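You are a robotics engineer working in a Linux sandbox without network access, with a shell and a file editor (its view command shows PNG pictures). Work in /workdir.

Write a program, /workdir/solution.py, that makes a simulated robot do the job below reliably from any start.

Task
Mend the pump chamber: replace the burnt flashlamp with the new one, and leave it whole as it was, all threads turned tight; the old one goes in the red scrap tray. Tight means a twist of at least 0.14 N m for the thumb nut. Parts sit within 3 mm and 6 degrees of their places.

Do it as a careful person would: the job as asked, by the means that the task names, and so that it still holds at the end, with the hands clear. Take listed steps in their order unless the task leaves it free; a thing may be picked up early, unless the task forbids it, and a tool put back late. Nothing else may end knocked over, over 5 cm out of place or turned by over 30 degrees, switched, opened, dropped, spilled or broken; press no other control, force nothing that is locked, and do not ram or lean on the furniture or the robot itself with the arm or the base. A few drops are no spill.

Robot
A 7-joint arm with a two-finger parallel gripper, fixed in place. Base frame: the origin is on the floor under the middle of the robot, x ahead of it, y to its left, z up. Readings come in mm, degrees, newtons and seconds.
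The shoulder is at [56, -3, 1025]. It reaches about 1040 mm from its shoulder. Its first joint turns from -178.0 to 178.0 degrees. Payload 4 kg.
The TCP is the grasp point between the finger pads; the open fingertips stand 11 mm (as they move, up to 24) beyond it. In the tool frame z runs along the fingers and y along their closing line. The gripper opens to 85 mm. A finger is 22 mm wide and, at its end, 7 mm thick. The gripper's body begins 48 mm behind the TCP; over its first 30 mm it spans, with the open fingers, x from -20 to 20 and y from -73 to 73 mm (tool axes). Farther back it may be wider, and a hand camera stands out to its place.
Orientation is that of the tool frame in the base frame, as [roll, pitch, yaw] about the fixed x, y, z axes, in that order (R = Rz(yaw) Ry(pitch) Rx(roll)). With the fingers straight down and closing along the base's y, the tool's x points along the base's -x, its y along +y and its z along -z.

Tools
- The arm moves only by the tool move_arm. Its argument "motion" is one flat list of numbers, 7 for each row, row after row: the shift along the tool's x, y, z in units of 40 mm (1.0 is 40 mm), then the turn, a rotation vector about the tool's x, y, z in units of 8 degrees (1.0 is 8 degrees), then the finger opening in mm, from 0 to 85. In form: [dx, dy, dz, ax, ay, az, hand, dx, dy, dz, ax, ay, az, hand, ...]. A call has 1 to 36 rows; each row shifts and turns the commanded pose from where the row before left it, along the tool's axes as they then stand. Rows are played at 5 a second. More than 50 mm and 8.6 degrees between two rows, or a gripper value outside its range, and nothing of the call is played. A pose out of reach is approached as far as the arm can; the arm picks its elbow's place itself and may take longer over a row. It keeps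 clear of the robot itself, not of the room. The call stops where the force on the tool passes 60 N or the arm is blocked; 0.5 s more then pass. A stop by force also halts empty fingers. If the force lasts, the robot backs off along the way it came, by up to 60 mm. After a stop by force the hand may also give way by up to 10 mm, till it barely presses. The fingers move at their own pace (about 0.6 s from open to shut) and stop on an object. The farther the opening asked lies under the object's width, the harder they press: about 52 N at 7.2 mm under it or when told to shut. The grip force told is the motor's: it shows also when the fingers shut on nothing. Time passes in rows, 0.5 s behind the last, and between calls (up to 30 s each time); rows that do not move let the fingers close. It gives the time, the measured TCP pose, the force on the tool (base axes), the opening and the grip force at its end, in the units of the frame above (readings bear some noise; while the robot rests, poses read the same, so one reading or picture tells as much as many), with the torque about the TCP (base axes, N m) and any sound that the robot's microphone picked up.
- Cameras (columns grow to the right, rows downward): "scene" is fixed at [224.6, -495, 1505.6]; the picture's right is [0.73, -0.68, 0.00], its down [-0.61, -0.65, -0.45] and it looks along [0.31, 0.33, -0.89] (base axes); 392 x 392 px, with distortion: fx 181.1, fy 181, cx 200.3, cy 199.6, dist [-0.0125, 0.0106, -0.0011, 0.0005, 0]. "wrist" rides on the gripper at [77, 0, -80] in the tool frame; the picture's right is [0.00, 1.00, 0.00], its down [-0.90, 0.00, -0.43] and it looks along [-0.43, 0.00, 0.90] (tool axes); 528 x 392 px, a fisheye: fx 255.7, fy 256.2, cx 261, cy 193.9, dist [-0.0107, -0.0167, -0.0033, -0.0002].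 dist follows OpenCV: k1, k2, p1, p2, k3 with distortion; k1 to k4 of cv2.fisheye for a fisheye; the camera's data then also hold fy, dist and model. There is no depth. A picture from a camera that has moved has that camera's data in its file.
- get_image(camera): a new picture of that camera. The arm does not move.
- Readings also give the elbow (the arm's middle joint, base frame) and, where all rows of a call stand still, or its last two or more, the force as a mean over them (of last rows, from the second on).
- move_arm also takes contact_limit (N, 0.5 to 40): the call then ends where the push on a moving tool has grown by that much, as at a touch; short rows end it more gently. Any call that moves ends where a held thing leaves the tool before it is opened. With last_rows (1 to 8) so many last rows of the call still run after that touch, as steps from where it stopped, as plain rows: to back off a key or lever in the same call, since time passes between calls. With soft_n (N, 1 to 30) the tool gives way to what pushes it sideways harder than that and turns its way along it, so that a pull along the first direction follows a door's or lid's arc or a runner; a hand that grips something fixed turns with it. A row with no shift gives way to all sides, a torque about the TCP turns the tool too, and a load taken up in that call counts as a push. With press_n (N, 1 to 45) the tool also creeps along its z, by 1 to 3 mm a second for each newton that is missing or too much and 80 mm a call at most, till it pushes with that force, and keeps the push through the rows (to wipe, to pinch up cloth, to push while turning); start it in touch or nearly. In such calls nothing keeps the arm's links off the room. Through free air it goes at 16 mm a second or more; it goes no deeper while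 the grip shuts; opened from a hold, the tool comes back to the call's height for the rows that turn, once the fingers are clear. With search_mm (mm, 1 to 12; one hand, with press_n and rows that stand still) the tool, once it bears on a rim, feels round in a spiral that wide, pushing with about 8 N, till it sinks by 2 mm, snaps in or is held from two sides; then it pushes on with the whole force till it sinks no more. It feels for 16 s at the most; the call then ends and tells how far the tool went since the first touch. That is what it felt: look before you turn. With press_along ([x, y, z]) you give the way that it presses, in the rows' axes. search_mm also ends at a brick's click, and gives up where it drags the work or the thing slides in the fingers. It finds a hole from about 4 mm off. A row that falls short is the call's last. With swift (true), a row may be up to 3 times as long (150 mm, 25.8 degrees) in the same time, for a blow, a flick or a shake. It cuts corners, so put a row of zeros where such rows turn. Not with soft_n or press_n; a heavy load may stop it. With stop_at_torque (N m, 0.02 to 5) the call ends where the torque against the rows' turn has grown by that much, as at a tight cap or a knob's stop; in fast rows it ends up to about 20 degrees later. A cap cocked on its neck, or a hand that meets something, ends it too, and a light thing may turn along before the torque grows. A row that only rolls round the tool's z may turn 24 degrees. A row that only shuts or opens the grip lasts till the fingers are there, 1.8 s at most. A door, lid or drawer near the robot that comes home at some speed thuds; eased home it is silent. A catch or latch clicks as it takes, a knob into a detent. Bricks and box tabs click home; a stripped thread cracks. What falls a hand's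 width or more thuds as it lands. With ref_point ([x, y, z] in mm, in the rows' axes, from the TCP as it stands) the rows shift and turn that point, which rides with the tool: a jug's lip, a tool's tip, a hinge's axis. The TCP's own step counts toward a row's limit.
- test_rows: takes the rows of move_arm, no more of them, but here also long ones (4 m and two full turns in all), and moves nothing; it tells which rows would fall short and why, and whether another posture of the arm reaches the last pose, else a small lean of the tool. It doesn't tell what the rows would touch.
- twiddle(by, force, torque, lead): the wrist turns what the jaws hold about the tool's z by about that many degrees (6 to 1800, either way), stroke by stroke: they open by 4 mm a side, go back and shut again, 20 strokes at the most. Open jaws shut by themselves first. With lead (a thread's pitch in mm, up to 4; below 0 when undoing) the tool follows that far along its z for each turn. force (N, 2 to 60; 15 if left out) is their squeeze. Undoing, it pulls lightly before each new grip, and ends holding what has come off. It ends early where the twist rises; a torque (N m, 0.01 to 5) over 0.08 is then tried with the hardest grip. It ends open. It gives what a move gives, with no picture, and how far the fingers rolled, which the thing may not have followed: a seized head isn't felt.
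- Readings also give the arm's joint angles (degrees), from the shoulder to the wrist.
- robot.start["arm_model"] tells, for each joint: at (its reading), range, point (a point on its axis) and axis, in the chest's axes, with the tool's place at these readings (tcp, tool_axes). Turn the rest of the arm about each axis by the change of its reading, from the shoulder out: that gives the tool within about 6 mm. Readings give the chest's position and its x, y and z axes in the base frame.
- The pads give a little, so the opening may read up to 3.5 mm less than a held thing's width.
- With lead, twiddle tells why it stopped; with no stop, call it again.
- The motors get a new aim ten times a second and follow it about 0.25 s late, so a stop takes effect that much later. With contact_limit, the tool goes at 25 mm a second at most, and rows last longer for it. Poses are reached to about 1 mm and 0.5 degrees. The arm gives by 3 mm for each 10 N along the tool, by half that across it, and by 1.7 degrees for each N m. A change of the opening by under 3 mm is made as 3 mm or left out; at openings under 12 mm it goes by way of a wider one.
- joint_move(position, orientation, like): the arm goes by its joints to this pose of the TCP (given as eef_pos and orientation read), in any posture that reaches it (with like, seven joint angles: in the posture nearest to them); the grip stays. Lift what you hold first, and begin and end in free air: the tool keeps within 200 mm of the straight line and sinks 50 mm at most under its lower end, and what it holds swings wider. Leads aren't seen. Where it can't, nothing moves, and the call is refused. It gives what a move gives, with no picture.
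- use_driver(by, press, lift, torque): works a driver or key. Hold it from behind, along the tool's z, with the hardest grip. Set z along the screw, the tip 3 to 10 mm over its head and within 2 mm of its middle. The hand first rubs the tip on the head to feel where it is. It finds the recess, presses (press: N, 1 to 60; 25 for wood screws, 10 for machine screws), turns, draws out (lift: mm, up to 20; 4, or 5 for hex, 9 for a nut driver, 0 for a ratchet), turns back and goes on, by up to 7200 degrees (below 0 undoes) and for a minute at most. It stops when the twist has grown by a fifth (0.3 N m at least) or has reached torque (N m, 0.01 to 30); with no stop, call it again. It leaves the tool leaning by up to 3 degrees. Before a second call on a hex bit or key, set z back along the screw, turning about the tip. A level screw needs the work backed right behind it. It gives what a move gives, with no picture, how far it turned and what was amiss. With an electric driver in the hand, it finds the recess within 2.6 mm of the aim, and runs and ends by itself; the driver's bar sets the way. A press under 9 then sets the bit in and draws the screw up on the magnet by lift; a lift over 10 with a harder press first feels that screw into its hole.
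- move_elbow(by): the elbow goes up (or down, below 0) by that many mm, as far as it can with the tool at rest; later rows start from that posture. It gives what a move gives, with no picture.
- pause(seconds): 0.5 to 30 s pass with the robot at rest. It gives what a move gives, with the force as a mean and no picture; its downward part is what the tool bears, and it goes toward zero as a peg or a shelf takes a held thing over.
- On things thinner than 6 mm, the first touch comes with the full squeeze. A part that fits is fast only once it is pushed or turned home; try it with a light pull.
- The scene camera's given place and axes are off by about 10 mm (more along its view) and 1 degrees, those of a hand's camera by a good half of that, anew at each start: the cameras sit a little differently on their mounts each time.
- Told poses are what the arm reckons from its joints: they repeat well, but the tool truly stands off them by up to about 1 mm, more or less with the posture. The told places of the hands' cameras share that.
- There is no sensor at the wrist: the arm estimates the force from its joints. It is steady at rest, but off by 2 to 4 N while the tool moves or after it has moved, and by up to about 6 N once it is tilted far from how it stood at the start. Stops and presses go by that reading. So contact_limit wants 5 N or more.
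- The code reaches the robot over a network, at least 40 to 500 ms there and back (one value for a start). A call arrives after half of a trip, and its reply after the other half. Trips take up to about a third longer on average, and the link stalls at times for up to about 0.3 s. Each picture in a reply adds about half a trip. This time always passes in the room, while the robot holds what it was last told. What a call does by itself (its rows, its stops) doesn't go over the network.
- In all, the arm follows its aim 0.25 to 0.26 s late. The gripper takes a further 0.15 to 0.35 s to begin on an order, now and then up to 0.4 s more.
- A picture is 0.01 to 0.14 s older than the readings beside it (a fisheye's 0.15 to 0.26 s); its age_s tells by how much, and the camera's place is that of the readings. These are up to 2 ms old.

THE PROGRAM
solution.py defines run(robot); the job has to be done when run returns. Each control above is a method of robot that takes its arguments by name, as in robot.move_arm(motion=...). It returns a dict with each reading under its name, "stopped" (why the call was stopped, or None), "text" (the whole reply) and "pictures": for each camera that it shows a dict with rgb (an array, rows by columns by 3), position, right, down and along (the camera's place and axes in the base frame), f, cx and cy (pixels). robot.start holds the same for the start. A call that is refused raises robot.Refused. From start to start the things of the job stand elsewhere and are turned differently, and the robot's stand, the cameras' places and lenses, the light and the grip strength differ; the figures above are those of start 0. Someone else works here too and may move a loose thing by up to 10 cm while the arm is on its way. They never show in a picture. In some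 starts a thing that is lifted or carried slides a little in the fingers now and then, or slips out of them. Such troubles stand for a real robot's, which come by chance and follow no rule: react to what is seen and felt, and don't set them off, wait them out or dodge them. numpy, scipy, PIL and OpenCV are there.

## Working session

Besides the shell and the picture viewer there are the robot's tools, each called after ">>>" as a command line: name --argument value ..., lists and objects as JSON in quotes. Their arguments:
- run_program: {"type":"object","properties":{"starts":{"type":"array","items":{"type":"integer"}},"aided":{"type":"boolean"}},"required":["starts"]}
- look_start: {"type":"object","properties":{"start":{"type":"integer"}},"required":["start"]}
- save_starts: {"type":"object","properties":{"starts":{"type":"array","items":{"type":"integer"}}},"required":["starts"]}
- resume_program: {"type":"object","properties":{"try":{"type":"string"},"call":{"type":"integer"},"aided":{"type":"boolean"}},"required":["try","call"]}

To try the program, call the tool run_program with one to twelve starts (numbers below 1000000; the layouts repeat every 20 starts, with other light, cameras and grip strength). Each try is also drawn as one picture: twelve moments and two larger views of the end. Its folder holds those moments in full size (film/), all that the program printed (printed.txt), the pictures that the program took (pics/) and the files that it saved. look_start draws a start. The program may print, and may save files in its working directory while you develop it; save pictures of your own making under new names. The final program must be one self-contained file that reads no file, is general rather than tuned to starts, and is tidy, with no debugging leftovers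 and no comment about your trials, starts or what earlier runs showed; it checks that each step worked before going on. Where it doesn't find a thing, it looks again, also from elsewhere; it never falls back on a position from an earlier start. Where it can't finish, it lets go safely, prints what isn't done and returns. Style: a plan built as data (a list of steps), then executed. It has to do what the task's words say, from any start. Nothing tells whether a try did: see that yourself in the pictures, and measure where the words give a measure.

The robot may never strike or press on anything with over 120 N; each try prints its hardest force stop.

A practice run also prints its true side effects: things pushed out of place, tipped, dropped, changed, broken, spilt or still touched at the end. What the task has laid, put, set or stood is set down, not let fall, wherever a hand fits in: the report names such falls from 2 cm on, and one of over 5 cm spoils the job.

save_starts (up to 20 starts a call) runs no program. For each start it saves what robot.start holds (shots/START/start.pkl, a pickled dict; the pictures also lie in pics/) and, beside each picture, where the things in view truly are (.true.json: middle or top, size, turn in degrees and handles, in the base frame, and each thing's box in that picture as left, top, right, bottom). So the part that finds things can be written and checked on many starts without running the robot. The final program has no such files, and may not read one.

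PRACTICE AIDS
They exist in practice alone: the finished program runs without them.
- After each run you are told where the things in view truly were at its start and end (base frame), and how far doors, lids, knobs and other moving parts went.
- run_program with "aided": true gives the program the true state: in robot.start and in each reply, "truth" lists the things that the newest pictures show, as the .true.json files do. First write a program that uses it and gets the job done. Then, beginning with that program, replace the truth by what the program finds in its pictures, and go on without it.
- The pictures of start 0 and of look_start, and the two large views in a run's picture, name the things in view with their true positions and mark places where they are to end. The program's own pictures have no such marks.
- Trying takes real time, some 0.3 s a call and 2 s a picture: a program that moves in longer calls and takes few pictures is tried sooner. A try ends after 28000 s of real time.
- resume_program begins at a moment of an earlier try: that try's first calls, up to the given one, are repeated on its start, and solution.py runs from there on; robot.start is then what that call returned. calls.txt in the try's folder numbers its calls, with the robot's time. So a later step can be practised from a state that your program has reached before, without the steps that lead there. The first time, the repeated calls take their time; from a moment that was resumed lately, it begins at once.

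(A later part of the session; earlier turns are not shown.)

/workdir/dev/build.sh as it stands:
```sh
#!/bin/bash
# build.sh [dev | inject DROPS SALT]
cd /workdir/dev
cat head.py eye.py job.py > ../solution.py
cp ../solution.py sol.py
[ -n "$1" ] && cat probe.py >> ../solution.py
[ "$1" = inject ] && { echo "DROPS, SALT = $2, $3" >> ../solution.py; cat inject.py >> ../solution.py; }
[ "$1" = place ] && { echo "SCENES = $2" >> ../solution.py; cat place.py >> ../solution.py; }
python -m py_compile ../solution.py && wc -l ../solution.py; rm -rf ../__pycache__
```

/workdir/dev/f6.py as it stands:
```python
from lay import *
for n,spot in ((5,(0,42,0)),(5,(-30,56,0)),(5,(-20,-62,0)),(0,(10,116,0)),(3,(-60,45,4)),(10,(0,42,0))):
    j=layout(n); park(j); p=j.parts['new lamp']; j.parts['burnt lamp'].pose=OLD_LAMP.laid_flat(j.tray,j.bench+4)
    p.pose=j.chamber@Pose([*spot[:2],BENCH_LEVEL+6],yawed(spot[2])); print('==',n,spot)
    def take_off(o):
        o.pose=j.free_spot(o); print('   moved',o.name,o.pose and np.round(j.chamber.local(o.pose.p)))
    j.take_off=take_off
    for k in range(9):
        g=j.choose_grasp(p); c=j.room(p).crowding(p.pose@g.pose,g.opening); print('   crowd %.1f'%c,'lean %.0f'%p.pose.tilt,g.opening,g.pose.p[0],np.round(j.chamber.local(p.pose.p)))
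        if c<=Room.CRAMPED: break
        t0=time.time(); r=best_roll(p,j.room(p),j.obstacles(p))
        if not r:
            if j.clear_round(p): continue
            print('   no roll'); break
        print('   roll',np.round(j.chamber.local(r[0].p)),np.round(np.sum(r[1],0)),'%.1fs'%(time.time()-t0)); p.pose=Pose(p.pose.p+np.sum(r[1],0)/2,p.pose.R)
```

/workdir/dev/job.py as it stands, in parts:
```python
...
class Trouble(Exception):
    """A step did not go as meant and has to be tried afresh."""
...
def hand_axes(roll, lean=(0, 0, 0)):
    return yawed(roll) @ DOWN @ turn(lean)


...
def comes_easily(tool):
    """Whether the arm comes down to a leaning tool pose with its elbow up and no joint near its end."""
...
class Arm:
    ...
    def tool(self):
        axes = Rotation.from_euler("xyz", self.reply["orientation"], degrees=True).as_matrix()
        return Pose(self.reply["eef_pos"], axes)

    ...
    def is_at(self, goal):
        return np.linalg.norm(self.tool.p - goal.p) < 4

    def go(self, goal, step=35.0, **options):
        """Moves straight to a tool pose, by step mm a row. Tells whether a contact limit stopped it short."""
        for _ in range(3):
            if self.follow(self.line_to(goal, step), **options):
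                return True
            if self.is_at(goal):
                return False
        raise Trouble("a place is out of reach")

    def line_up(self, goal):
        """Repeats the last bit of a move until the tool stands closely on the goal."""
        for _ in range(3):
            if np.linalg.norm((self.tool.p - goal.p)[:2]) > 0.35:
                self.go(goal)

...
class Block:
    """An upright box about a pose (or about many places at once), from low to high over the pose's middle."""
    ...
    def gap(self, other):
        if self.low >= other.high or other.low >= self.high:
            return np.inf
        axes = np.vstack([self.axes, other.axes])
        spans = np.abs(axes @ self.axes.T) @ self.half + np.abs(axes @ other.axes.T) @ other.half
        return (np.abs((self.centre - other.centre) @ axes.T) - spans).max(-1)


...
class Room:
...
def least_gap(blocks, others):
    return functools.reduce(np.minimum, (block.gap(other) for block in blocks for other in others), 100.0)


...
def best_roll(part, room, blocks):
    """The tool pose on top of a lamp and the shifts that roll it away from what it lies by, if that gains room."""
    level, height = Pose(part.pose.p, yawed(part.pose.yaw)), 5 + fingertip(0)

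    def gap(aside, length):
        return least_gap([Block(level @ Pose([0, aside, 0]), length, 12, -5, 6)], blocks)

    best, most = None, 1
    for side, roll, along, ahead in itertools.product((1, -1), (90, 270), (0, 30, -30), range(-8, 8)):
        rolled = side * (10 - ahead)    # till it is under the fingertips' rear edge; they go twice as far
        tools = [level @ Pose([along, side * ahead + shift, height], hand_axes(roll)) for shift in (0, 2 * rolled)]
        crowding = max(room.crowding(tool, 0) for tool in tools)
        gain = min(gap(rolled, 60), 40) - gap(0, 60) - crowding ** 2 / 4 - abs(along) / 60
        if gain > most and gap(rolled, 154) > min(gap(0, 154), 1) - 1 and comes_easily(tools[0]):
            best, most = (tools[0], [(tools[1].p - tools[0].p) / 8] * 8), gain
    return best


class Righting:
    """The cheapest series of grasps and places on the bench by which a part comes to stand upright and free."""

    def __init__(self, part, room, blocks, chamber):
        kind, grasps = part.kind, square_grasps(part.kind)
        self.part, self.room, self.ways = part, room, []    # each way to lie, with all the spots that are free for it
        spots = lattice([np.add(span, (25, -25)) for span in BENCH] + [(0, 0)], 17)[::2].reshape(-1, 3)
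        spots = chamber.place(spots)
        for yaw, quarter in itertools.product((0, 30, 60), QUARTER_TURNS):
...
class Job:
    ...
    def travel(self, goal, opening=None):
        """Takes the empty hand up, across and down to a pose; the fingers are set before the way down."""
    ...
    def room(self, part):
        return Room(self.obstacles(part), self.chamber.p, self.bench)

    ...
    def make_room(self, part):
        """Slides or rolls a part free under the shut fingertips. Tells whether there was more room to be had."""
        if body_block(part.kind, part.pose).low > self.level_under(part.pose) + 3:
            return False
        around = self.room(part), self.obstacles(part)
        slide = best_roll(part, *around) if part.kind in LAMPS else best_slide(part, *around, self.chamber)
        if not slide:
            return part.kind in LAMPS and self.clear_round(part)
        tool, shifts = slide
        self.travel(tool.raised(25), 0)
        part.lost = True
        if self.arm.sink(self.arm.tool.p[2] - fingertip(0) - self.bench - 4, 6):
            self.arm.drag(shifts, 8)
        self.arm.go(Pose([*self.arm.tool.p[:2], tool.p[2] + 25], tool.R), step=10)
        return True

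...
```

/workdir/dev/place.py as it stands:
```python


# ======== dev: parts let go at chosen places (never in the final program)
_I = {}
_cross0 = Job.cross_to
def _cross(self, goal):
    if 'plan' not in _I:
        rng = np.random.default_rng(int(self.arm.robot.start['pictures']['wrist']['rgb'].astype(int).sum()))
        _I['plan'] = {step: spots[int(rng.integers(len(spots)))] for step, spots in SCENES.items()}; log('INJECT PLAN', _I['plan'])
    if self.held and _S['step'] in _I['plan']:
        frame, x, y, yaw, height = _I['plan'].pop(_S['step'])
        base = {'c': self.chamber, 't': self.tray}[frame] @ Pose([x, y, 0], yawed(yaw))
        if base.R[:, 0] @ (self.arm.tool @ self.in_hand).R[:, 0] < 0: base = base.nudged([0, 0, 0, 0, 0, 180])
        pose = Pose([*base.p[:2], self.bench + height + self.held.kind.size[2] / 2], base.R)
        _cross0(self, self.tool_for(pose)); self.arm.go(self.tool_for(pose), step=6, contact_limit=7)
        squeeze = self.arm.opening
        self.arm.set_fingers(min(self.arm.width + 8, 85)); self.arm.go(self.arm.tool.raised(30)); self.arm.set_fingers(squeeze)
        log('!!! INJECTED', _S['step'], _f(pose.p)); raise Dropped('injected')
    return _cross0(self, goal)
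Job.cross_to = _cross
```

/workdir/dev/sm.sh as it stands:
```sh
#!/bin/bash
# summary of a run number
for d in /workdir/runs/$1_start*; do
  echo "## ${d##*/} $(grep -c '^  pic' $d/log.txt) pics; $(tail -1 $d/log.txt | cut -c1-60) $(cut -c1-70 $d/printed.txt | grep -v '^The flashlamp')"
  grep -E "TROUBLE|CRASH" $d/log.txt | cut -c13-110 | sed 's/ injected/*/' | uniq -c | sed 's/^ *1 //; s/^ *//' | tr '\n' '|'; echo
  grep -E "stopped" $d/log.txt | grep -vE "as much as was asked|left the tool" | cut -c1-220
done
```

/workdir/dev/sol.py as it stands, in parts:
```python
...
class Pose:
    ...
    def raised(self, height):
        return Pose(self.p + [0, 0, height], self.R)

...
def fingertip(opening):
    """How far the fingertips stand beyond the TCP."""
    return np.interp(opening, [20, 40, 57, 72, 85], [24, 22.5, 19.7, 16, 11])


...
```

>>> run_program --starts '[305,302,320,331]' --aided true

```text
start 305: the program ran to its end; ended at 1710 s after 755 calls; force stops 0; side effects: none; picture: runs/027_start305/film.png
truly, at the start (base frame, mm): new flashlamp middle [549.0, -338.0, 926.0], turned -92.0 degrees; chamber cover middle [660.0, -60.0, 950.0], turned -90.0 degrees; thumb nut middle [660.0, 39.0, 984.0], turned -90.0 degrees; thumb nut middle [660.0, -159.0, 984.0], turned -90.0 degrees; red scrap tray top [682.0, -372.0, 904.0], turned -76.0 degrees; lamp rest middle [549.0, -338.0, 914.0], turned -92.0 degrees
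truly, at the end (base frame, mm): new flashlamp middle [620.0, -61.0, 906.0], turned -90.0 degrees; reflector hood middle [495.0, -227.0, 921.0], turned -91.0 degrees; chamber cover middle [503.0, -59.0, 925.0], turned -90.0 degrees; contact clip middle [574.0, 31.0, 915.0], turned -90.0 degrees; thumb nut middle [581.0, -203.0, 911.0], turned 90.0 degrees; contact clip middle [574.0, -131.0, 915.0], turned -91.0 degrees; thumb nut middle [637.0, -228.0, 910.0], turned 90.0 degrees; burnt flashlamp middle [684.0, -371.0, 910.0], turned -76.0 degrees; red scrap tray top [682.0, -372.0, 904.0], turned -76.0 degrees; lamp rest middle [549.0, -338.0, 914.0], turned -92.0 degrees; laser safety glasses middle [822.0, -80.0, 925.0], turned -80.0 degrees; long steel post middle [770.0, -240.0, 952.0], turned -90.0 degrees
truly, parts that move: laser power knob turns from 0 (shut) to 270 (open) degrees: 135 at the start, 135 to 135 on the way, 135 at the end; laser switch turns from 0 (shut) to 90 (open) degrees: 0 at the start, 0 to 0 on the way, 0 at the end; post holder thumbscrew turns from 0 (shut) to 360 (open) degrees: 0 at the start, 0 to 0 on the way, 0 at the end; filter wheel turns from 0 (shut) to 270 (open) degrees: 0 at the start, 0 to 0 on the way, 0 at the end; polariser lever turns from 0 (shut) to 90 (open) degrees: 0 at the start, 0 to 0 on the way, 0 at the end
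Stopped, as a place is out of reach. Not done: lay the new lamp in the chamber; snap on the right clip; snap on the left clip; put on the hood; put on the cover; screw the left nut tight; screw the right nut tight; see that the burnt lamp is still in the tray; take the hand away

start 302: the program ran to its end; ended at 1764 s after 538 calls; force stops 0; side effects: none; picture: runs/027_start302/film.png
truly, at the start (base frame, mm): new flashlamp middle [603.0, -370.0, 926.0], turned -115.0 degrees; chamber cover middle [610.0, -110.0, 950.0], turned -90.0 degrees; thumb nut middle [610.0, -11.0, 984.0], turned -90.0 degrees; thumb nut middle [610.0, -209.0, 984.0], turned -90.0 degrees; red scrap tray top [502.0, -106.0, 905.0], turned 73.0 degrees; scrap tray middle [502.0, -106.0, 912.0], turned 73.0 degrees
truly, at the end (base frame, mm): chamber cover middle [610.0, -110.0, 950.0], turned -90.0 degrees; thumb nut middle [610.0, -11.0, 984.0], turned 77.0 degrees; thumb nut middle [610.0, -209.0, 984.0], turned 72.0 degrees; burnt flashlamp middle [484.0, -80.0, 911.0], turned -105.0 degrees; red scrap tray top [482.0, -81.0, 905.0], turned 75.0 degrees; scrap tray middle [482.0, -81.0, 912.0], turned 75.0 degrees; laser safety glasses middle [772.0, -130.0, 925.0], turned -80.0 degrees; lamp rest middle [603.0, -370.0, 914.0], turned -115.0 degrees; long steel post middle [720.0, -290.0, 952.0], turned -90.0 degrees
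truly, parts that move: laser power knob turns from 0 (shut) to 270 (open) degrees: 135 at the start, 135 to 135 on the way, 135 at the end; laser switch turns from 0 (shut) to 90 (open) degrees: 0 at the start, 0 to 0 on the way, 0 at the end; post holder thumbscrew turns from 0 (shut) to 360 (open) degrees: 0 at the start, 0 to 0 on the way, 0 at the end
The flashlamp is replaced, the chamber is whole and the burnt lamp lies in the scrap tray.

start 320: the program ran to its end; ended at 2129 s after 728 calls; force stops 0; side effects: none; picture: runs/027_start320/film.png
truly, at the start (base frame, mm): new flashlamp middle [416.0, -298.0, 926.0], turned -89.0 degrees; chamber cover middle [560.0, -10.0, 950.0], turned -90.0 degrees; thumb nut middle [560.0, 89.0, 984.0], turned -90.0 degrees; red scrap tray top [541.0, -300.0, 904.0], turned -69.0 degrees; lamp rest middle [416.0, -298.0, 914.0], turned -89.0 degrees; scrap tray middle [541.0, -300.0, 911.0], turned -69.0 degrees; long steel post middle [670.0, -190.0, 952.0], turned -90.0 degrees; short steel post middle [740.0, -230.0, 940.0], turned -90.0 degrees; grey glass filter middle [750.0, -321.0, 931.0], turned -90.0 degrees
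truly, at the end (base frame, mm): chamber cover middle [560.0, -10.0, 950.0], turned -90.0 degrees; thumb nut middle [560.0, 89.0, 984.0], turned 85.0 degrees; thumb nut middle [560.0, -109.0, 984.0], turned 59.0 degrees; burnt flashlamp middle [586.0, -271.0, 910.0], turned -81.0 degrees; red scrap tray top [586.0, -271.0, 904.0], turned -81.0 degrees; lamp rest middle [414.0, -298.0, 914.0], turned -89.0 degrees; laser safety glasses middle [722.0, -30.0, 925.0], turned -80.0 degrees; long steel post middle [670.0, -190.0, 952.0], turned -90.0 degrees; scrap tray middle [586.0, -271.0, 911.0], turned -81.0 degrees
truly, parts that move: laser power knob turns from 0 (shut) to 270 (open) degrees: 135 at the start, 135 to 135 on the way, 135 at the end; laser switch turns from 0 (shut) to 90 (open) degrees: 0 at the start, 0 to 0 on the way, 0 at the end; filter wheel turns from 0 (shut) to 270 (open) degrees: 0 at the start, 0 to 0 on the way, 0 at the end; post holder thumbscrew turns from 0 (shut) to 360 (open) degrees: 0 at the start, 0 to 0 on the way, 0 at the end
The flashlamp is replaced, the chamber is whole and the burnt lamp lies in the scrap tray.

start 331: the program ran to its end; ended at 1815 s after 552 calls; force stops 0; side effects: none; picture: runs/027_start331/film.png
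truly, at the start (base frame, mm): new flashlamp middle [536.0, -306.0, 926.0], turned -107.0 degrees; chamber cover middle [660.0, -10.0, 950.0], turned -90.0 degrees; thumb nut middle [660.0, 89.0, 984.0], turned -90.0 degrees; thumb nut middle [660.0, -109.0, 984.0], turned -90.0 degrees; red scrap tray top [685.0, -301.0, 904.0], turned -87.0 degrees; lamp rest middle [536.0, -306.0, 914.0], turned -107.0 degrees; scrap tray middle [685.0, -301.0, 911.0], turned -87.0 degrees; long steel post middle [770.0, -190.0, 952.0], turned -90.0 degrees
truly, at the end (base frame, mm): chamber cover middle [661.0, -10.0, 950.0], turned -90.0 degrees; thumb nut middle [660.0, 89.0, 984.0], turned 77.0 degrees; thumb nut middle [660.0, -109.0, 984.0], turned 69.0 degrees; burnt flashlamp middle [687.0, -300.0, 910.0], turned -87.0 degrees; red scrap tray top [685.0, -301.0, 904.0], turned -87.0 degrees; lamp rest middle [536.0, -306.0, 914.0], turned -107.0 degrees; laser safety glasses middle [822.0, -30.0, 925.0], turned -80.0 degrees; long steel post middle [770.0, -190.0, 952.0], turned -90.0 degrees; scrap tray middle [685.0, -301.0, 911.0], turned -87.0 degrees
truly, parts that move: laser power knob turns from 0 (shut) to 270 (open) degrees: 135 at the start, 135 to 135 on the way, 135 at the end; laser switch turns from 0 (shut) to 90 (open) degrees: 0 at the start, 0 to 0 on the way, 0 at the end; post holder thumbscrew turns from 0 (shut) to 360 (open) degrees: 0 at the start, 0 to 0 on the way, 0 at the end
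The flashlamp is replaced, the chamber is whole and the burnt lamp lies in the scrap tray.
```

```bash
cd /workdir; dev/sm.sh 027; for s in 305 320 331 302; do L=runs/027_start$s/log.txt; n=$(grep -n "INJECTED put_on-newlamp" $L | cut -d: -f1); echo "#### $s"; tail -n +$n $L | awk '/=== STEP/{exit} {print}' | grep -E "INJECTED|TROUBLE|truth \('(new|scrap)|approach.go.*stopped|drag|make_room.sink|pick_up.set_fingers" | cut -c1-150 | sed 's/stopped in row.*/STOP/' | head -22; done; grep -h "truth ('scrap tray" runs/027_start320/log.txt runs/027_start302/log.txt
```

```text
## 027_start302 170 pics; END 
take_off-leftclip*|put_on-newlamp*|
## 027_start305 251 pics; END Stopped, as a place is out of reach. Not done: lay the new lamp in the
take_off-leftclip*|put_on-newlamp*|put_on-newlamp a place is out of reach|put_on-newlamp the fingers do not get round the new lamp|3 put_on-newlamp a place is out of reach|
## 027_start320 225 pics; END 
take_off-hood it slipped out of the fingers|take_off-leftclip*|put_on-newlamp*|
## 027_start331 163 pics; END 
take_off-leftclip*|put_on-newlamp*|
#### 305
!!! INJECTED put_on-newlamp [616.5 -60.2 934.8]
!!! TROUBLE put_on-newlamp injected
        truth ('new flashlamp', (617.0, -61.0, 906.0), -90.0, 5)
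!!! TROUBLE put_on-newlamp a place is out of reach
    fetch.reach_for.pick_up.set_fingers 906.3 [573.5 -59.8 945.0] [179.9 -0.2 -87.4] F [1 0 0] w 40.0 38.2  
    fetch.reach_for.make_room.sink 935.0 [611.3 -30.1 934.6] [-179.8 -0.3 0.6] F [1 -0 -0] w 0.0 32.8 STOP
    fetch.reach_for.make_room.drag 938.2 [606.8 -30.4 934.5] [-179.8 -1.3 0.6] F [4 0 7] w 0.0 30.7  
        truth ('new flashlamp', (620.0, -61.0, 906.0), -90.0, 17)
    fetch.reach_for.approach.go 963.2 [605.0 -61.1 943.5] [-157.8 0.5 -90.1] F [-2 0 2] w 18.9 0.1 STOP
    fetch.reach_for.approach.go 990.2 [605.4 -95.9 936.8] [-156.1 0.2 -90.3] F [-1 0 2] w 19.5 0.0 STOP
    fetch.reach_for.approach.go 1017.2 [605.2 -43.4 940.3] [-153.7 0.1 -89.9] F [-2 0 1] w 28.5 0.4 STOP
    fetch.reach_for.approach.go 1044.7 [606.0 -79.0 936.9] [-155.8 0.4 -89.8] F [-2 1 1] w 19.2 0.1 STOP
    fetch.reach_for.approach.go 1071.5 [603.2 -25.1 940.4] [-153.9 0.3 -90.0] F [-1 1 1] w 27.5 0.2 STOP
    fetch.reach_for.approach.go 1098.0 [611.6 -25.4 946.8] [-165.9 0.5 -90.1] F [-1 1 1] w 19.5 0.0 STOP
    fetch.reach_for.approach.go 1125.1 [605.4 -61.3 936.8] [-156.2 0.6 -89.8] F [-2 -0 0] w 19.5 0.0 STOP
    fetch.reach_for.approach.go 1151.6 [612.3 -96.5 947.1] [-167.6 -0.5 -90.3] F [-2 0 1] w 19.5 0.0 STOP
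    fetch.reach_for.approach.go 1178.4 [604.6 -79.1 935.8] [-153.8 0.3 -89.9] F [-3 -0 1] w 19.2 0.0 STOP
!!! TROUBLE put_on-newlamp the fingers do not get round the new lamp
    fetch.reach_for.approach.go 1205.2 [611.3 -42.9 946.8] [-165.7 0.5 -89.7] F [-1 -0 -0] w 18.9 0.0 STOP
    fetch.reach_for.approach.go 1233.0 [604.8 -96.6 935.8] [-154.0 0.2 -90.0] F [-2 1 2] w 19.2 0.1 STOP
    fetch.reach_for.approach.go 1258.7 [615.8 -80.3 948.6] [-173.8 -0.6 -90.2] F [-1 1 1] w 18.9 0.1 STOP
    fetch.reach_for.approach.go 1284.6 [615.5 -61.1 948.7] [-173.9 0.1 -90.2] F [-2 0 2] w 18.9 0.0 STOP
#### 320
!!! INJECTED put_on-newlamp [514.1 -35.7 935.5]
!!! TROUBLE put_on-newlamp injected
        truth ('new flashlamp', (518.0, -33.0, 906.0), -90.0, 36)
    fetch.reach_for.pick_up.set_fingers 1266.2 [476.2 -70.1 937.5] [-179.7 0.2 -90.5] F [4 1 3] w 31.9 38.7  
    fetch.reach_for.pick_up.set_fingers 1294.4 [473.5 4.6 945.3] [-179.9 -0.3 -92.0] F [0 -0 3] w 40.1 35.4  
    fetch.reach_for.make_room.sink 1321.6 [511.3 -32.5 935.0] [180.0 0.0 0.1] F [-0 0 2] w 0.0 31.0 STOP
    fetch.reach_for.make_room.drag 1324.8 [507.2 -32.6 935.1] [180.0 -0.4 0.1] F [2 -0 7] w 0.0 28.6  
        truth ('new flashlamp', (516.0, -33.0, 906.0), -90.0, 30)
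    fetch.reach_for.make_room.sink 1345.8 [511.5 -64.2 935.4] [179.8 -0.1 -0.2] F [2 1 2] w 0.0 31.8 STOP
    fetch.reach_for.make_room.drag 1349.0 [500.4 -64.2 936.2] [179.8 -0.5 -0.2] F [3 -1 8] w 0.0 29.0  
        truth ('new flashlamp', (511.0, -33.0, 907.0), -90.0, 22)
    fetch.reach_for.make_room.sink 1368.8 [510.8 -34.1 935.9] [179.8 -0.1 0.1] F [2 0 3] w 0.0 30.6 STOP
    fetch.reach_for.make_room.drag 1371.9 [492.5 -34.1 936.2] [179.8 -0.6 0.1] F [3 0 8] w 0.0 28.9  
        truth ('new flashlamp', (500.0, -33.0, 907.0), -90.0, 128)
    fetch.reach_for.pick_up.set_fingers 1430.2 [498.5 -34.1 927.3] [-179.8 -0.3 -90.1] F [1 -0 2] w 10.1 26.3  
        truth ('new flashlamp', (499.0, -33.0, 907.0), -90.0, 128)
        truth ('new flashlamp', (561.0, -11.0, 979.0), -90.0, 128)
        truth ('new flashlamp', (560.0, -10.0, 950.0), -90.0, 135)
#### 331
!!! INJECTED put_on-newlamp [617.1 -10.5 934.5]
!!! TROUBLE put_on-newlamp injected
        truth ('new flashlamp', (618.0, -10.0, 906.0), -90.0, 6)
    fetch.reach_for.pick_up.set_fingers 903.0 [575.4 -9.6 944.5] [179.9 0.1 -89.5] F [-0 2 1] w 40.0 47.0  
    fetch.reach_for.make_room.sink 934.0 [612.1 -10.4 934.5] [-179.9 0.1 0.4] F [-1 1 0] w 0.0 42.3 STOP
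    fetch.reach_for.make_room.drag 937.4 [608.6 -10.3 934.5] [-179.9 -0.6 0.3] F [1 1 8] w 0.0 42.8  
        truth ('new flashlamp', (618.0, -9.0, 906.0), -90.0, 12)
    fetch.reach_for.make_room.sink 962.0 [613.2 -9.6 934.4] [-179.9 -0.6 -0.1] F [-0 1 2] w 0.0 38.5 STOP
    fetch.reach_for.make_room.drag 965.4 [608.0 -9.7 934.3] [-179.9 -0.9 0.0] F [-2 1 8] w 0.0 43.3  
        truth ('new flashlamp', (616.0, -10.0, 906.0), -90.0, 0)
    fetch.reach_for.make_room.sink 989.3 [612.5 -9.7 934.4] [180.0 0.1 0.0] F [-0 2 2] w 0.0 39.8 STOP
    fetch.reach_for.make_room.drag 992.6 [603.7 -10.0 935.4] [180.0 -0.6 0.5] F [-1 2 8] w 0.0 42.8  
        truth ('new flashlamp', (612.0, -10.0, 907.0), -90.0, 45)
    fetch.reach_for.make_room.sink 1016.3 [611.2 -10.3 935.5] [179.8 0.1 0.0] F [-1 1 2] w 0.0 29.4 STOP
    fetch.reach_for.make_room.drag 1019.6 [594.1 -10.1 935.4] [179.8 -0.2 -0.1] F [-2 0 7] w 0.0 42.7  
        truth ('new flashlamp', (602.0, -10.0, 907.0), -90.0, 135)
    fetch.reach_for.make_room.sink 1044.0 [599.6 -10.0 935.5] [179.8 0.0 0.3] F [-2 -1 2] w 0.0 38.0 STOP
    fetch.reach_for.make_room.drag 1047.4 [588.1 -9.9 935.8] [179.9 -0.4 0.3] F [-0 -0 8] w 0.0 42.8  
        truth ('new flashlamp', (596.0, -10.0, 907.0), -90.0, 165)
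    fetch.reach_for.pick_up.set_fingers 1076.2 [595.6 -10.3 926.5] [180.0 0.2 -90.2] F [-1 1 2] w 10.0 32.4  
        truth ('new flashlamp', (596.0, -10.0, 907.0), -90.0, 164)
        truth ('new flashlamp', (660.0, -9.0, 979.0), -90.0, 164)
#### 302
!!! INJECTED put_on-newlamp [564.5 -135.5 934.8]
!!! TROUBLE put_on-newlamp injected
        truth ('new flashlamp', (565.0, -135.0, 907.0), -88.0, 1)
    fetch.reach_for.make_room.sink 998.8 [561.3 -105.9 934.8] [179.8 -0.2 2.1] F [-4 2 1] w 0.0 32.0 STOP
    fetch.reach_for.make_room.drag 1002.0 [547.6 -105.7 935.4] [-180.0 -0.1 2.2] F [-4 3 7] w 0.0 31.9  
        truth ('new flashlamp', (559.0, -135.0, 907.0), -89.0, 51)
    fetch.reach_for.make_room.sink 1022.9 [559.6 -135.4 935.5] [-179.9 0.0 1.3] F [-3 2 2] w 0.0 30.5 STOP
    fetch.reach_for.make_room.drag 1026.1 [540.4 -135.7 935.6] [-180.0 -0.4 1.3] F [-3 1 7] w 0.0 32.5  
        truth ('new flashlamp', (547.0, -136.0, 907.0), -89.0, 171)
    fetch.reach_for.pick_up.set_fingers 1061.3 [547.1 -135.1 926.6] [-179.8 0.3 -88.9] F [-2 2 2] w 9.9 26.8  
        truth ('new flashlamp', (610.0, -110.0, 978.0), -90.0, 171)
        truth ('new flashlamp', (609.0, -110.0, 950.0), -90.0, 180)
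        truth ('scrap tray', (541.0, -300.0, 911.0), -69.0, 0)
        truth ('scrap tray', (541.0, -295.0, 911.0), -69.0, 0)
        truth ('scrap tray', (587.0, -271.0, 911.0), -81.0, 0)
        truth ('scrap tray', (586.0, -271.0, 911.0), -81.0, 0)
        truth ('scrap tray', (502.0, -106.0, 912.0), 73.0, 0)
        truth ('scrap tray', (481.0, -85.0, 912.0), 74.0, 0)
        truth ('scrap tray', (481.0, -81.0, 912.0), 74.0, 0)
        truth ('scrap tray', (482.0, -81.0, 912.0), 75.0, 0)
```

```bash
cd /workdir; L=runs/027_start305/log.txt; for n in $(grep -n "TROUBLE.*out of reach" $L | cut -d: -f1 | head -3); do sed -n $((n-9)),$((n))p $L | cut -c1-260; echo; done
```

```text
    fetch.reach_for.travel.go 861.6 [615.5 -27.0 1002.0] [-179.8 2.0 -89.5] F [-0 1 0] w 19.5 0.0  
  pic 096_put_on-newlamp_reach_for-approach-there-confirm
  fit approach.there.confirm.fit share 0.47 step [1.2 -1.8 0.0 -0.0 -0.0 0.0] at [617.4 -59.2 923.9] yaw 90.5 
    fetch.reach_for.approach.go 864.4 [617.2 -24.3 966.7] [179.7 2.1 -89.5] F [-1 1 1] w 19.5 0.1  
  pic 097_put_on-newlamp_reach_for-approach-there-confirm
  fit approach.there.confirm.fit share 0.47 step [0.8 -0.7 0.0 0.0 -0.0 -0.1] at [618.1 -58.4 923.9] yaw 90.4 
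    fetch.reach_for.approach.go 866.8 [619.3 -23.5 949.9] [-179.5 2.0 -89.5] F [-0 0 7] w 19.5 0.1  
    fetch.reach_for.approach.go 868.0 [619.0 -23.4 949.9] [-179.4 2.0 -89.9] F [1 -1 12] w 19.8 0.9  
    fetch.reach_for.approach.go 869.1 [620.3 -23.7 949.9] [-179.6 2.3 -89.5] F [2 1 19] w 20.5 2.1  
!!! TROUBLE put_on-newlamp a place is out of reach

  fit reach_for.search.find_level.fit share 0.85 step [0.4 -0.4 -0.2 -0.0 1.0 -0.0] at [619.7 -60.6 905.1] yaw 90.0 
    fetch.reach_for.travel.cross_to 1381.3 [620.4 -41.7 1036.0] [-179.9 0.0 -90.3] F [-1 0 -1] w 85.1 0.0  
    fetch.reach_for.travel.set_fingers 1382.8 [620.3 -41.7 1036.5] [-179.9 0.0 -90.2] F [-1 1 -1] w 27.5 0.0  
    fetch.reach_for.travel.go 1384.2 [619.3 -42.8 983.4] [-180.0 0.0 -90.2] F [-1 2 -1] w 27.5 0.1  
  pic 193_put_on-newlamp_reach_for-approach-there-confirm
  fit approach.there.confirm.fit share 0.73 step [-0.6 0.4 -0.0 -0.0 0.0 -0.1] at [619.2 -61.2 906.8] yaw 89.9 
    fetch.reach_for.approach.go 1387.0 [620.8 -43.4 954.2] [-179.4 0.0 -90.2] F [-2 2 7] w 28.2 0.2  
    fetch.reach_for.approach.go 1388.4 [620.4 -43.4 954.1] [-179.3 -0.1 -90.2] F [-0 1 14] w 28.5 2.2  
    fetch.reach_for.approach.go 1389.7 [621.2 -43.5 954.0] [-179.4 0.0 -89.9] F [2 0 21] w 28.8 3.4  
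!!! TROUBLE put_on-newlamp a place is out of reach

  fit reach_for.search.find_level.fit share 0.86 step [0.4 -0.3 -1.9 0.0 -0.1 0.2] at [619.6 -60.8 904.9] yaw 89.9 
    fetch.reach_for.travel.cross_to 1413.2 [619.0 -96.3 1036.5] [-179.8 -0.2 -90.2] F [-1 2 -1] w 85.1 0.0  
    fetch.reach_for.travel.set_fingers 1414.7 [619.0 -96.3 1036.2] [-179.8 -0.2 -90.2] F [-1 2 -1] w 28.2 0.0  
    fetch.reach_for.travel.go 1416.1 [619.8 -95.9 983.7] [179.7 0.0 -90.2] F [-1 0 -1] w 28.2 0.1  
  pic 198_put_on-newlamp_reach_for-approach-there-confirm
  fit approach.there.confirm.fit share 0.86 step [-0.9 0.3 -0.0 0.0 -0.0 0.1] at [619.3 -61.7 906.8] yaw 90.0 
    fetch.reach_for.approach.go 1418.9 [620.1 -98.2 954.2] [-179.3 0.2 -89.7] F [-1 3 7] w 28.5 0.9  
    fetch.reach_for.approach.go 1420.2 [621.1 -98.0 953.7] [-179.1 0.2 -90.1] F [1 2 13] w 28.8 2.1  
    fetch.reach_for.approach.go 1421.6 [621.6 -97.9 953.7] [-179.7 -0.3 -90.1] F [3 1 19] w 29.1 3.4  
!!! TROUBLE put_on-newlamp a place is out of reach
```

```bash
cd /workdir/dev; python - <<'E'
s=open('job.py').read()
def rep(a,b):
    global s
    assert s.count(a)==1,(s.count(a),a)
    s=s.replace(a,b)
a=s.index('    best, most = None, 1\n'); b=s.index('class Righting:')
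s=s[:a]+'''    best, most = None, 1
    for side, roll, along, behind in itertools.product((1, -1), (90, 270), (0, 30, -30), np.arange(3, 20, 0.5)):
        rolled = behind - 0.5       # the fingertips go twice as far, so that their rear edge catches up with its top
        first, soon, last = [level @ Pose([along, side * (11 - behind + shift), height], hand_axes(roll))
                             for shift in (0, 3, 2 * rolled)]
        if least_gap([Block(first, 22, 14, -fingertip(0))], blocks) > 1.2 and comes_easily(first):
            crowding = max(room.crowding(soon, 0), room.crowding(last, 0))
            gain = min(gap(side * rolled, 60), 40) - gap(0, 60) - crowding ** 2 / 4 - abs(along) / 60
            if gain > most and gap(side * rolled, 154) > min(gap(0, 154), 1) - 1:
                best, most = (first, [(last.p - first.p) / 8] * 8), gain
    return best


'''+s[b:]
rep('''            if self.is_at(goal):
                return False
        raise Trouble("a place is out of reach")
''','''            if self.is_at(goal):
                return False
            if options and "out of reach" not in self.reply["text"]:
                return True
        raise Trouble("a place is out of reach")
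''')
rep("        self.travel(tool.raised(25), 0)\n        part.lost = True\n","        self.travel(tool.raised(25), 0)\n        self.arm.line_up(tool.raised(25))\n        part.lost = True\n")
open('job.py','w').write(s)
E
./build.sh; sed -i 's/for n,spot in (/for n,spot in ((5,(0,40,0)),/' f6.py; python f6.py | head -32
```

```text
1711 ../solution.py
== 5 (0, 40, 0)
   crowd 73.1 lean 4 19 0.0 [ -0.  40. -44.]
   moved hood [-167.  166.  -30.]
   crowd 64.7 lean 24 19 0.0 [ -0.  40. -44.]
   roll [ -0.  46. -14.] [-8.  0.  0.] 0.2s
   crowd 63.1 lean 18 28 0.0 [ -0.  44. -44.]
   roll [ -0.  46. -14.] [-16.  -0.   0.] 0.2s
   crowd 51.4 lean 24 19 0.0 [ -0.  52. -44.]
   roll [ -0.  50. -14.] [-24.  -0.   0.] 0.4s
   crowd 0.8 lean 0 19 0.0 [ -0.  64. -44.]
== 5 (0, 42, 0)
   crowd 98.3 lean 20 19 0.0 [ -0.  42. -44.]
   moved hood [-167.  166.  -30.]
   crowd 70.6 lean 10 19 0.0 [ -0.  42. -44.]
   roll [ -0.  46. -14.] [-12.  -0.   0.] 0.2s
   crowd 57.7 lean 24 19 0.0 [ -0.  48. -44.]
   roll [ -0.  46. -14.] [-24.  -0.   0.] 0.3s
   crowd 0.8 lean 0 19 0.0 [ -0.  60. -44.]
== 5 (-30, 56, 0)
   crowd 75.1 lean 10 19 -36.0 [-30.  56. -44.]
   moved hood [-167.  166.  -30.]
   crowd 2.4 lean 2 19 0.0 [-30.  56. -44.]
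   moved right clip [-173.   71.  -36.]
   crowd 2.4 lean 2 19 0.0 [-30.  56. -44.]
   roll [-30.  48. -14.] [-38.   0.   0.] 0.4s
   crowd 0.4 lean 0 28 0.0 [-30.  75. -44.]
== 5 (-20, -62, 0)
   crowd 28.7 lean 6 19 -36.0 [-20. -62. -44.]
   no roll
== 0 (10, 116, 0)
   crowd 132.3 lean 14 19 0.0 [ 10. 116. -44.]
   moved hood [-407.   79.  -30.]
```

```bash
cd /workdir/dev; ./build.sh place "{'put_on-newlamp': [('c',0,42,0,28)], 'take_off-rightnut': [('t',0,0,0,6),('t',40,15,20,18)], 'take_off-hood': [('t',0,0,0,6),('t',20,5,10,12)], 'take_off-cover': [('c',-10,130,0,45),('c',0,60,15,50)]}"
```

```text
1789 ../solution.py
```

>>> run_program --starts '[305,323,330,337]' --aided true

```text
start 305: the program ran to its end; ended at 787 s after 226 calls; force stops 0; side effects: none; picture: runs/028_start305/film.png
truly, at the start (base frame, mm): new flashlamp middle [549.0, -338.0, 926.0], turned -92.0 degrees; chamber cover middle [660.0, -60.0, 950.0], turned -90.0 degrees; thumb nut middle [660.0, 39.0, 984.0], turned -90.0 degrees; thumb nut middle [660.0, -159.0, 984.0], turned -90.0 degrees; red scrap tray top [682.0, -372.0, 904.0], turned -76.0 degrees; lamp rest middle [549.0, -338.0, 914.0], turned -92.0 degrees
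truly, at the end (base frame, mm): new flashlamp middle [549.0, -338.0, 926.0], turned -92.0 degrees; reflector hood middle [663.0, -346.0, 924.0], turned -74.0 degrees; chamber cover middle [503.0, -59.0, 925.0], turned -90.0 degrees; contact clip middle [660.0, 5.0, 954.0], turned -90.0 degrees; thumb nut middle [583.0, -203.0, 911.0], turned 92.0 degrees; contact clip middle [660.0, -125.0, 954.0], turned -90.0 degrees; thumb nut middle [638.0, -228.0, 910.0], turned 90.0 degrees; burnt flashlamp middle [660.0, -60.0, 950.0], turned -90.0 degrees; red scrap tray top [682.0, -372.0, 904.0], turned -76.0 degrees; lamp rest middle [549.0, -338.0, 914.0], turned -92.0 degrees; laser safety glasses middle [822.0, -80.0, 925.0], turned -80.0 degrees; long steel post middle [770.0, -240.0, 952.0], turned -90.0 degrees
truly, parts that move: laser power knob turns from 0 (shut) to 270 (open) degrees: 135 at the start, 135 to 135 on the way, 135 at the end; laser switch turns from 0 (shut) to 90 (open) degrees: 0 at the start, 0 to 0 on the way, 0 at the end; post holder thumbscrew turns from 0 (shut) to 360 (open) degrees: 0 at the start, 0 to 0 on the way, 0 at the end; filter wheel turns from 0 (shut) to 270 (open) degrees: 0 at the start, 0 to 0 on the way, 0 at the end
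Stopped, as nothing bears the hood there. Not done: lift off the hood; pull off the left clip; pull off the right clip; lay the burnt lamp in the scrap tray; lay the new lamp in the chamber; snap on the right clip; snap on the left clip; put on the hood; put on the cover; screw the left nut tight; screw the right nut tight; see that the burnt lamp is still in the tray; take the hand away

start 323: the program ran to its end; ended at 2076 s after 732 calls; force stops 0; side effects: none; picture: runs/028_start323/film.png
truly, at the start (base frame, mm): new flashlamp middle [341.0, -405.0, 926.0], turned -87.0 degrees; chamber cover middle [510.0, -110.0, 950.0], turned -90.0 degrees; thumb nut middle [510.0, -11.0, 984.0], turned -90.0 degrees; thumb nut middle [510.0, -209.0, 984.0], turned -90.0 degrees; red scrap tray top [501.0, -427.0, 904.0], turned -114.0 degrees; laser safety glasses middle [672.0, -130.0, 925.0], turned -80.0 degrees
truly, at the end (base frame, mm): chamber cover middle [511.0, -109.0, 950.0], turned -90.0 degrees; thumb nut middle [510.0, -11.0, 984.0], turned 75.0 degrees; thumb nut middle [510.0, -209.0, 984.0], turned 41.0 degrees; burnt flashlamp middle [502.0, -426.0, 910.0], turned -114.0 degrees; red scrap tray top [501.0, -427.0, 904.0], turned -114.0 degrees; laser safety glasses middle [672.0, -130.0, 925.0], turned -80.0 degrees; lamp rest middle [340.0, -405.0, 914.0], turned -87.0 degrees; long steel post middle [620.0, -290.0, 952.0], turned -90.0 degrees
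truly, parts that move: laser power knob turns from 0 (shut) to 270 (open) degrees: 135 at the start, 135 to 135 on the way, 135 at the end; laser switch turns from 0 (shut) to 90 (open) degrees: 0 at the start, 0 to 0 on the way, 0 at the end; post holder thumbscrew turns from 0 (shut) to 360 (open) degrees: 0 at the start, 0 to 0 on the way, 0 at the end
The flashlamp is replaced, the chamber is whole and the burnt lamp lies in the scrap tray.

start 330: the program ran to its end; ended at 1613 s after 542 calls; force stops 0; side effects: none; picture: runs/028_start330/film.png
truly, at the start (base frame, mm): new flashlamp middle [484.0, -289.0, 926.0], turned -65.0 degrees; chamber cover middle [560.0, -10.0, 950.0], turned -90.0 degrees; thumb nut middle [560.0, 89.0, 984.0], turned -90.0 degrees; thumb nut middle [560.0, -109.0, 984.0], turned -90.0 degrees; red scrap tray top [432.0, -18.0, 905.0], turned -91.0 degrees; lamp rest middle [484.0, -289.0, 914.0], turned -65.0 degrees; scrap tray middle [432.0, -18.0, 912.0], turned -91.0 degrees; long steel post middle [670.0, -190.0, 952.0], turned -90.0 degrees; laser safety glasses middle [722.0, -30.0, 925.0], turned -80.0 degrees; short steel post middle [740.0, -230.0, 940.0], turned -90.0 degrees; grey glass filter middle [750.0, -321.0, 931.0], turned -90.0 degrees; red glass filter middle [750.0, -356.0, 931.0], turned -90.0 degrees; filter rack middle [750.0, -350.0, 913.0], turned -90.0 degrees; blue glass filter middle [750.0, -391.0, 931.0], turned -90.0 degrees
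truly, at the end (base frame, mm): chamber cover middle [560.0, -10.0, 950.0], turned -90.0 degrees; thumb nut middle [560.0, 89.0, 984.0], turned 79.0 degrees; thumb nut middle [560.0, -109.0, 984.0], turned -115.0 degrees; burnt flashlamp middle [432.0, -18.0, 911.0], turned -91.0 degrees; red scrap tray top [432.0, -18.0, 905.0], turned -90.0 degrees; scrap tray middle [432.0, -18.0, 912.0], turned -90.0 degrees; lamp rest middle [484.0, -289.0, 914.0], turned -65.0 degrees; laser safety glasses middle [722.0, -30.0, 925.0], turned -80.0 degrees; long steel post middle [670.0, -190.0, 952.0], turned -90.0 degrees
truly, parts that move: laser power knob turns from 0 (shut) to 270 (open) degrees: 135 at the start, 135 to 135 on the way, 135 at the end; laser switch turns from 0 (shut) to 90 (open) degrees: 0 at the start, 0 to 0 on the way, 0 at the end; filter wheel turns from 0 (shut) to 270 (open) degrees: 0 at the start, 0 to 0 on the way, 0 at the end
The flashlamp is replaced, the chamber is whole and the burnt lamp lies in the scrap tray.

start 337: the program ran to its end; ended at 2221 s after 769 calls; force stops 0; side effects: none; picture: runs/028_start337/film.png
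truly, at the start (base frame, mm): new flashlamp middle [520.0, -269.0, 926.0], turned -90.0 degrees; chamber cover middle [660.0, -10.0, 950.0], turned -90.0 degrees; thumb nut middle [660.0, 89.0, 984.0], turned -90.0 degrees; thumb nut middle [660.0, -109.0, 984.0], turned -90.0 degrees; red scrap tray top [642.0, -286.0, 904.0], turned -109.0 degrees; lamp rest middle [520.0, -269.0, 914.0], turned -90.0 degrees
truly, at the end (base frame, mm): chamber cover middle [661.0, -11.0, 950.0], turned -90.0 degrees; thumb nut middle [660.0, 89.0, 984.0], turned 88.0 degrees; thumb nut middle [660.0, -109.0, 984.0], turned -102.0 degrees; burnt flashlamp middle [643.0, -286.0, 910.0], turned -109.0 degrees; red scrap tray top [642.0, -286.0, 904.0], turned -109.0 degrees; lamp rest middle [520.0, -269.0, 914.0], turned -90.0 degrees; laser safety glasses middle [822.0, -30.0, 925.0], turned -80.0 degrees; scrap tray middle [642.0, -286.0, 911.0], turned -109.0 degrees; long steel post middle [770.0, -190.0, 952.0], turned -90.0 degrees
truly, parts that move: laser power knob turns from 0 (shut) to 270 (open) degrees: 135 at the start, 135 to 135 on the way, 135 at the end; laser switch turns from 0 (shut) to 90 (open) degrees: 0 at the start, 0 to 0 on the way, 0 at the end; post holder thumbscrew turns from 0 (shut) to 360 (open) degrees: 0 at the start, 0 to 0 on the way, 0 at the end
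The flashlamp is replaced, the chamber is whole and the burnt lamp lies in the scrap tray.
```

```bash
cd /workdir; dev/sm.sh 028; L=runs/028_start305/log.txt; n=$(grep -n "INJECTED take_off-hood" $L | cut -d: -f1); tail -n +$n $L | grep -vE "identify|look_from|^  pic" | cut -c1-190 | head -60
```

```text
## 028_start305 79 pics; END Stopped, as nothing bears the hood there. Not done: lift off the hood;
take_off-rightnut a place is out of reach|take_off-cover*|take_off-hood a place is out of reach|5 take_off-hood nothing bears the hood there|6 lambda nothing bears the hood there|
## 028_start323 225 pics; END 
take_off-rightnut*|take_off-cover*|take_off-hood*|put_on-newlamp*|
## 028_start330 167 pics; END 
take_off-rightnut*|take_off-cover*|take_off-hood*|put_on-newlamp*|
## 028_start337 233 pics; END 
take_off-rightnut*|take_off-cover*|take_off-hood*|put_on-newlamp*|tail: invalid number of lines: ‘+’
```

```bash
cd /workdir; L=runs/028_start305/log.txt; n=$(grep -n "TROUBLE take_off-hood a place" $L | cut -d: -f1); tail -n +$((n-12)) $L | cut -c1-250 | head -50
```

```text
  fit reach_for.approach.confirm.fit share 0.71 step [-0.4 -0.1 0.4 0.0 0.0 -0.0] at [660.3 -60.9 946.8] yaw 90.1 
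    fetch.reach_for.pick_up.set_fingers 654.5 [660.5 -60.9 969.5] [-179.8 0.0 -89.7] F [-2 1 1] w 40.0 36.3  
  pic 056_take_off-hood_take_off-fetch-reach_for-pick_up
        truth ('reflector hood', (661.0, -60.0, 946.0), -90.0, 0)
  fit fetch.reach_for.pick_up.fit share 0.78 step [-0.0 0.2 -0.1 -0.0 -0.0 -0.2] at [660.4 -60.9 946.8] yaw 90.1 
    fetch.reach_for.pick_up.go 657.7 [661.1 -60.8 1022.1] [-179.7 0.0 -89.6] F [-0 1 -2] w 40.0 35.8  
    take_off.set_aside.set_down.cross_to 664.5 [638.6 -335.9 976.8] [180.0 -0.2 -66.4] F [-0 0 -3] w 40.0 36.8  
    take_off.set_aside.set_down.go 666.7 [658.2 -347.0 965.4] [179.9 -0.2 -66.5] F [0 0 -0] w 40.0 36.1 stopped in row 6: the force on the tool changed by as much as was asked; the commanded pos ['out of reach, approached as far as the arm can: row 6
    take_off.set_aside.set_down.set_fingers 668.1 [658.8 -346.1 965.7] [179.9 -0.2 -66.0] F [-1 -0 0] w 48.3 0.0  
    take_off.set_aside.set_down.go 669.6 [658.0 -345.8 968.4] [179.9 -0.2 -66.0] F [-1 0 0] w 48.3 0.1  ['out of reach, approached as far as the arm can: row 1 (row 1: joint 4 at its end (1 is at the shoulder); short by 27.0 mm and 0.0 degrees)']
    take_off.set_aside.set_down.go 671.1 [656.9 -345.2 975.2] [180.0 -0.4 -66.0] F [-0 1 -0] w 48.3 0.1  ['out of reach, approached as far as the arm can: row 1 (row 1: joint 4 at its end (1 is at the shoulder); short by 21.0 mm and 0.0 degrees)']
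    take_off.set_aside.set_down.go 672.5 [656.5 -344.7 979.7] [-179.8 -0.6 -66.0] F [-1 1 -0] w 48.3 0.1  ['out of reach, approached as far as the arm can: row 1 (row 1: joint 4 at its end (1 is at the shoulder); short by 16.0 mm and 0.0 degrees)']
!!! TROUBLE take_off-hood a place is out of reach
    take_off.set_aside.set_down.cross_to 673.9 [642.6 -337.2 980.3] [-179.8 -0.5 -66.0] F [0 -0 -0] w 48.3 0.1  
    take_off.set_aside.set_down.cross_to 680.1 [578.2 -49.5 981.5] [-179.9 -0.2 -89.7] F [-1 -0 -1] w 48.3 0.1  
  pic 057_take_off-hood_take_off-set_aside-set_down-check_load
  fit set_aside.set_down.check_load.fit share 0.00 step [0.0 0.0 6.3 0.0 0.5 -0.0] at [578.0 -49.6 965.0] yaw 90.1 
    take_off.set_aside.set_down.go 682.9 [577.0 -50.1 951.3] [-179.8 0.2 -90.1] F [-0 0 0] w 48.3 0.1  
    set_aside.set_down.lower_onto.sink 685.6 [577.4 -50.7 933.1] [-179.8 0.1 -90.1] F [0 0 0] w 48.3 0.0  
  pic 058_take_off-hood_set_aside-set_down-lower_onto-check_load
  fit set_down.lower_onto.check_load.fit share 0.00 step [0.0 0.0 0.0 0.0 0.0 0.0] at [577.3 -50.7 910.4] yaw 89.7 
!!! TROUBLE take_off-hood nothing bears the hood there
    take_off.set_aside.set_down.cross_to 687.9 [577.5 -50.2 981.9] [-179.8 0.1 -90.1] F [0 1 -1] w 48.3 0.1  
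    take_off.set_aside.set_down.cross_to 689.0 [577.8 -50.4 981.0] [179.7 0.3 -90.1] F [0 1 0] w 48.3 0.1  
  pic 059_take_off-hood_take_off-set_aside-set_down-check_load
  fit set_aside.set_down.check_load.fit share 0.00 step [0.0 0.0 6.6 0.0 0.5 0.0] at [577.5 -50.3 964.8] yaw 89.7 
    take_off.set_aside.set_down.go 691.6 [577.8 -50.6 951.3] [179.8 -0.1 -89.8] F [-1 0 1] w 48.3 0.0  
    set_aside.set_down.lower_onto.sink 694.4 [577.8 -50.6 934.1] [179.9 -0.1 -89.8] F [0 0 0] w 48.3 0.0  
  pic 060_take_off-hood_set_aside-set_down-lower_onto-check_load
  fit set_down.lower_onto.check_load.fit share 0.00 step [0.0 0.0 0.0 0.0 0.0 0.0] at [577.6 -50.7 911.4] yaw 90.0 
!!! TROUBLE take_off-hood nothing bears the hood there
    take_off.set_aside.set_down.cross_to 696.6 [577.7 -50.0 981.7] [179.9 -0.1 -89.8] F [-1 1 -1] w 48.3 0.0  
    take_off.set_aside.set_down.cross_to 697.8 [577.7 -50.0 981.3] [179.9 -0.1 -89.8] F [-1 1 -1] w 48.3 0.1  
  pic 061_take_off-hood_take_off-set_aside-set_down-check_load
  fit set_aside.set_down.check_load.fit share 0.00 step [-0.0 0.0 5.8 0.0 0.3 0.0] at [577.5 -50.0 964.3] yaw 90.0 
    take_off.set_aside.set_down.go 700.4 [577.9 -50.3 951.7] [-179.7 -0.2 -89.8] F [1 1 0] w 48.3 0.0  
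    set_aside.set_down.lower_onto.sink 703.3 [577.7 -50.4 931.5] [-179.7 -0.2 -89.8] F [1 0 0] w 48.3 0.0  
  pic 062_take_off-hood_set_aside-set_down-lower_onto-check_load
  fit set_down.lower_onto.check_load.fit share 0.00 step [0.0 0.0 0.0 0.0 0.0 0.0] at [577.7 -50.5 908.8] yaw 90.0 
!!! TROUBLE take_off-hood nothing bears the hood there
    take_off.set_aside.set_down.cross_to 705.6 [577.8 -50.4 982.3] [-179.7 -0.3 -89.8] F [-0 2 -1] w 48.3 0.1  
    take_off.set_aside.set_down.cross_to 706.7 [578.1 -50.3 981.2] [-180.0 0.4 -89.9] F [-0 2 0] w 48.3 0.1  
  pic 063_take_off-hood_take_off-set_aside-set_down-check_load
  fit set_aside.set_down.check_load.fit share 0.00 step [0.0 0.0 6.4 0.0 0.6 -0.0] at [577.9 -50.2 964.9] yaw 89.9 
    take_off.set_aside.set_down.go 709.3 [577.4 -50.1 951.5] [179.9 -0.1 -89.9] F [-0 -0 0] w 48.3 0.0  
    set_aside.set_down.lower_onto.sink 712.1 [577.3 -50.4 934.1] [179.9 -0.1 -89.9] F [-0 0 0] w 48.3 0.1  
  pic 064_take_off-hood_set_aside-set_down-lower_onto-check_load
  fit set_down.lower_onto.check_load.fit share 0.00 step [0.0 0.0 0.0 0.0 0.0 0.0] at [577.1 -50.5 911.4] yaw 89.9 
!!! TROUBLE take_off-hood nothing bears the hood there
    take_off.set_aside.set_down.cross_to 714.3 [576.7 -50.5 981.5] [179.9 -0.1 -89.9] F [-0 -0 -1] w 48.3 0.1  
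```

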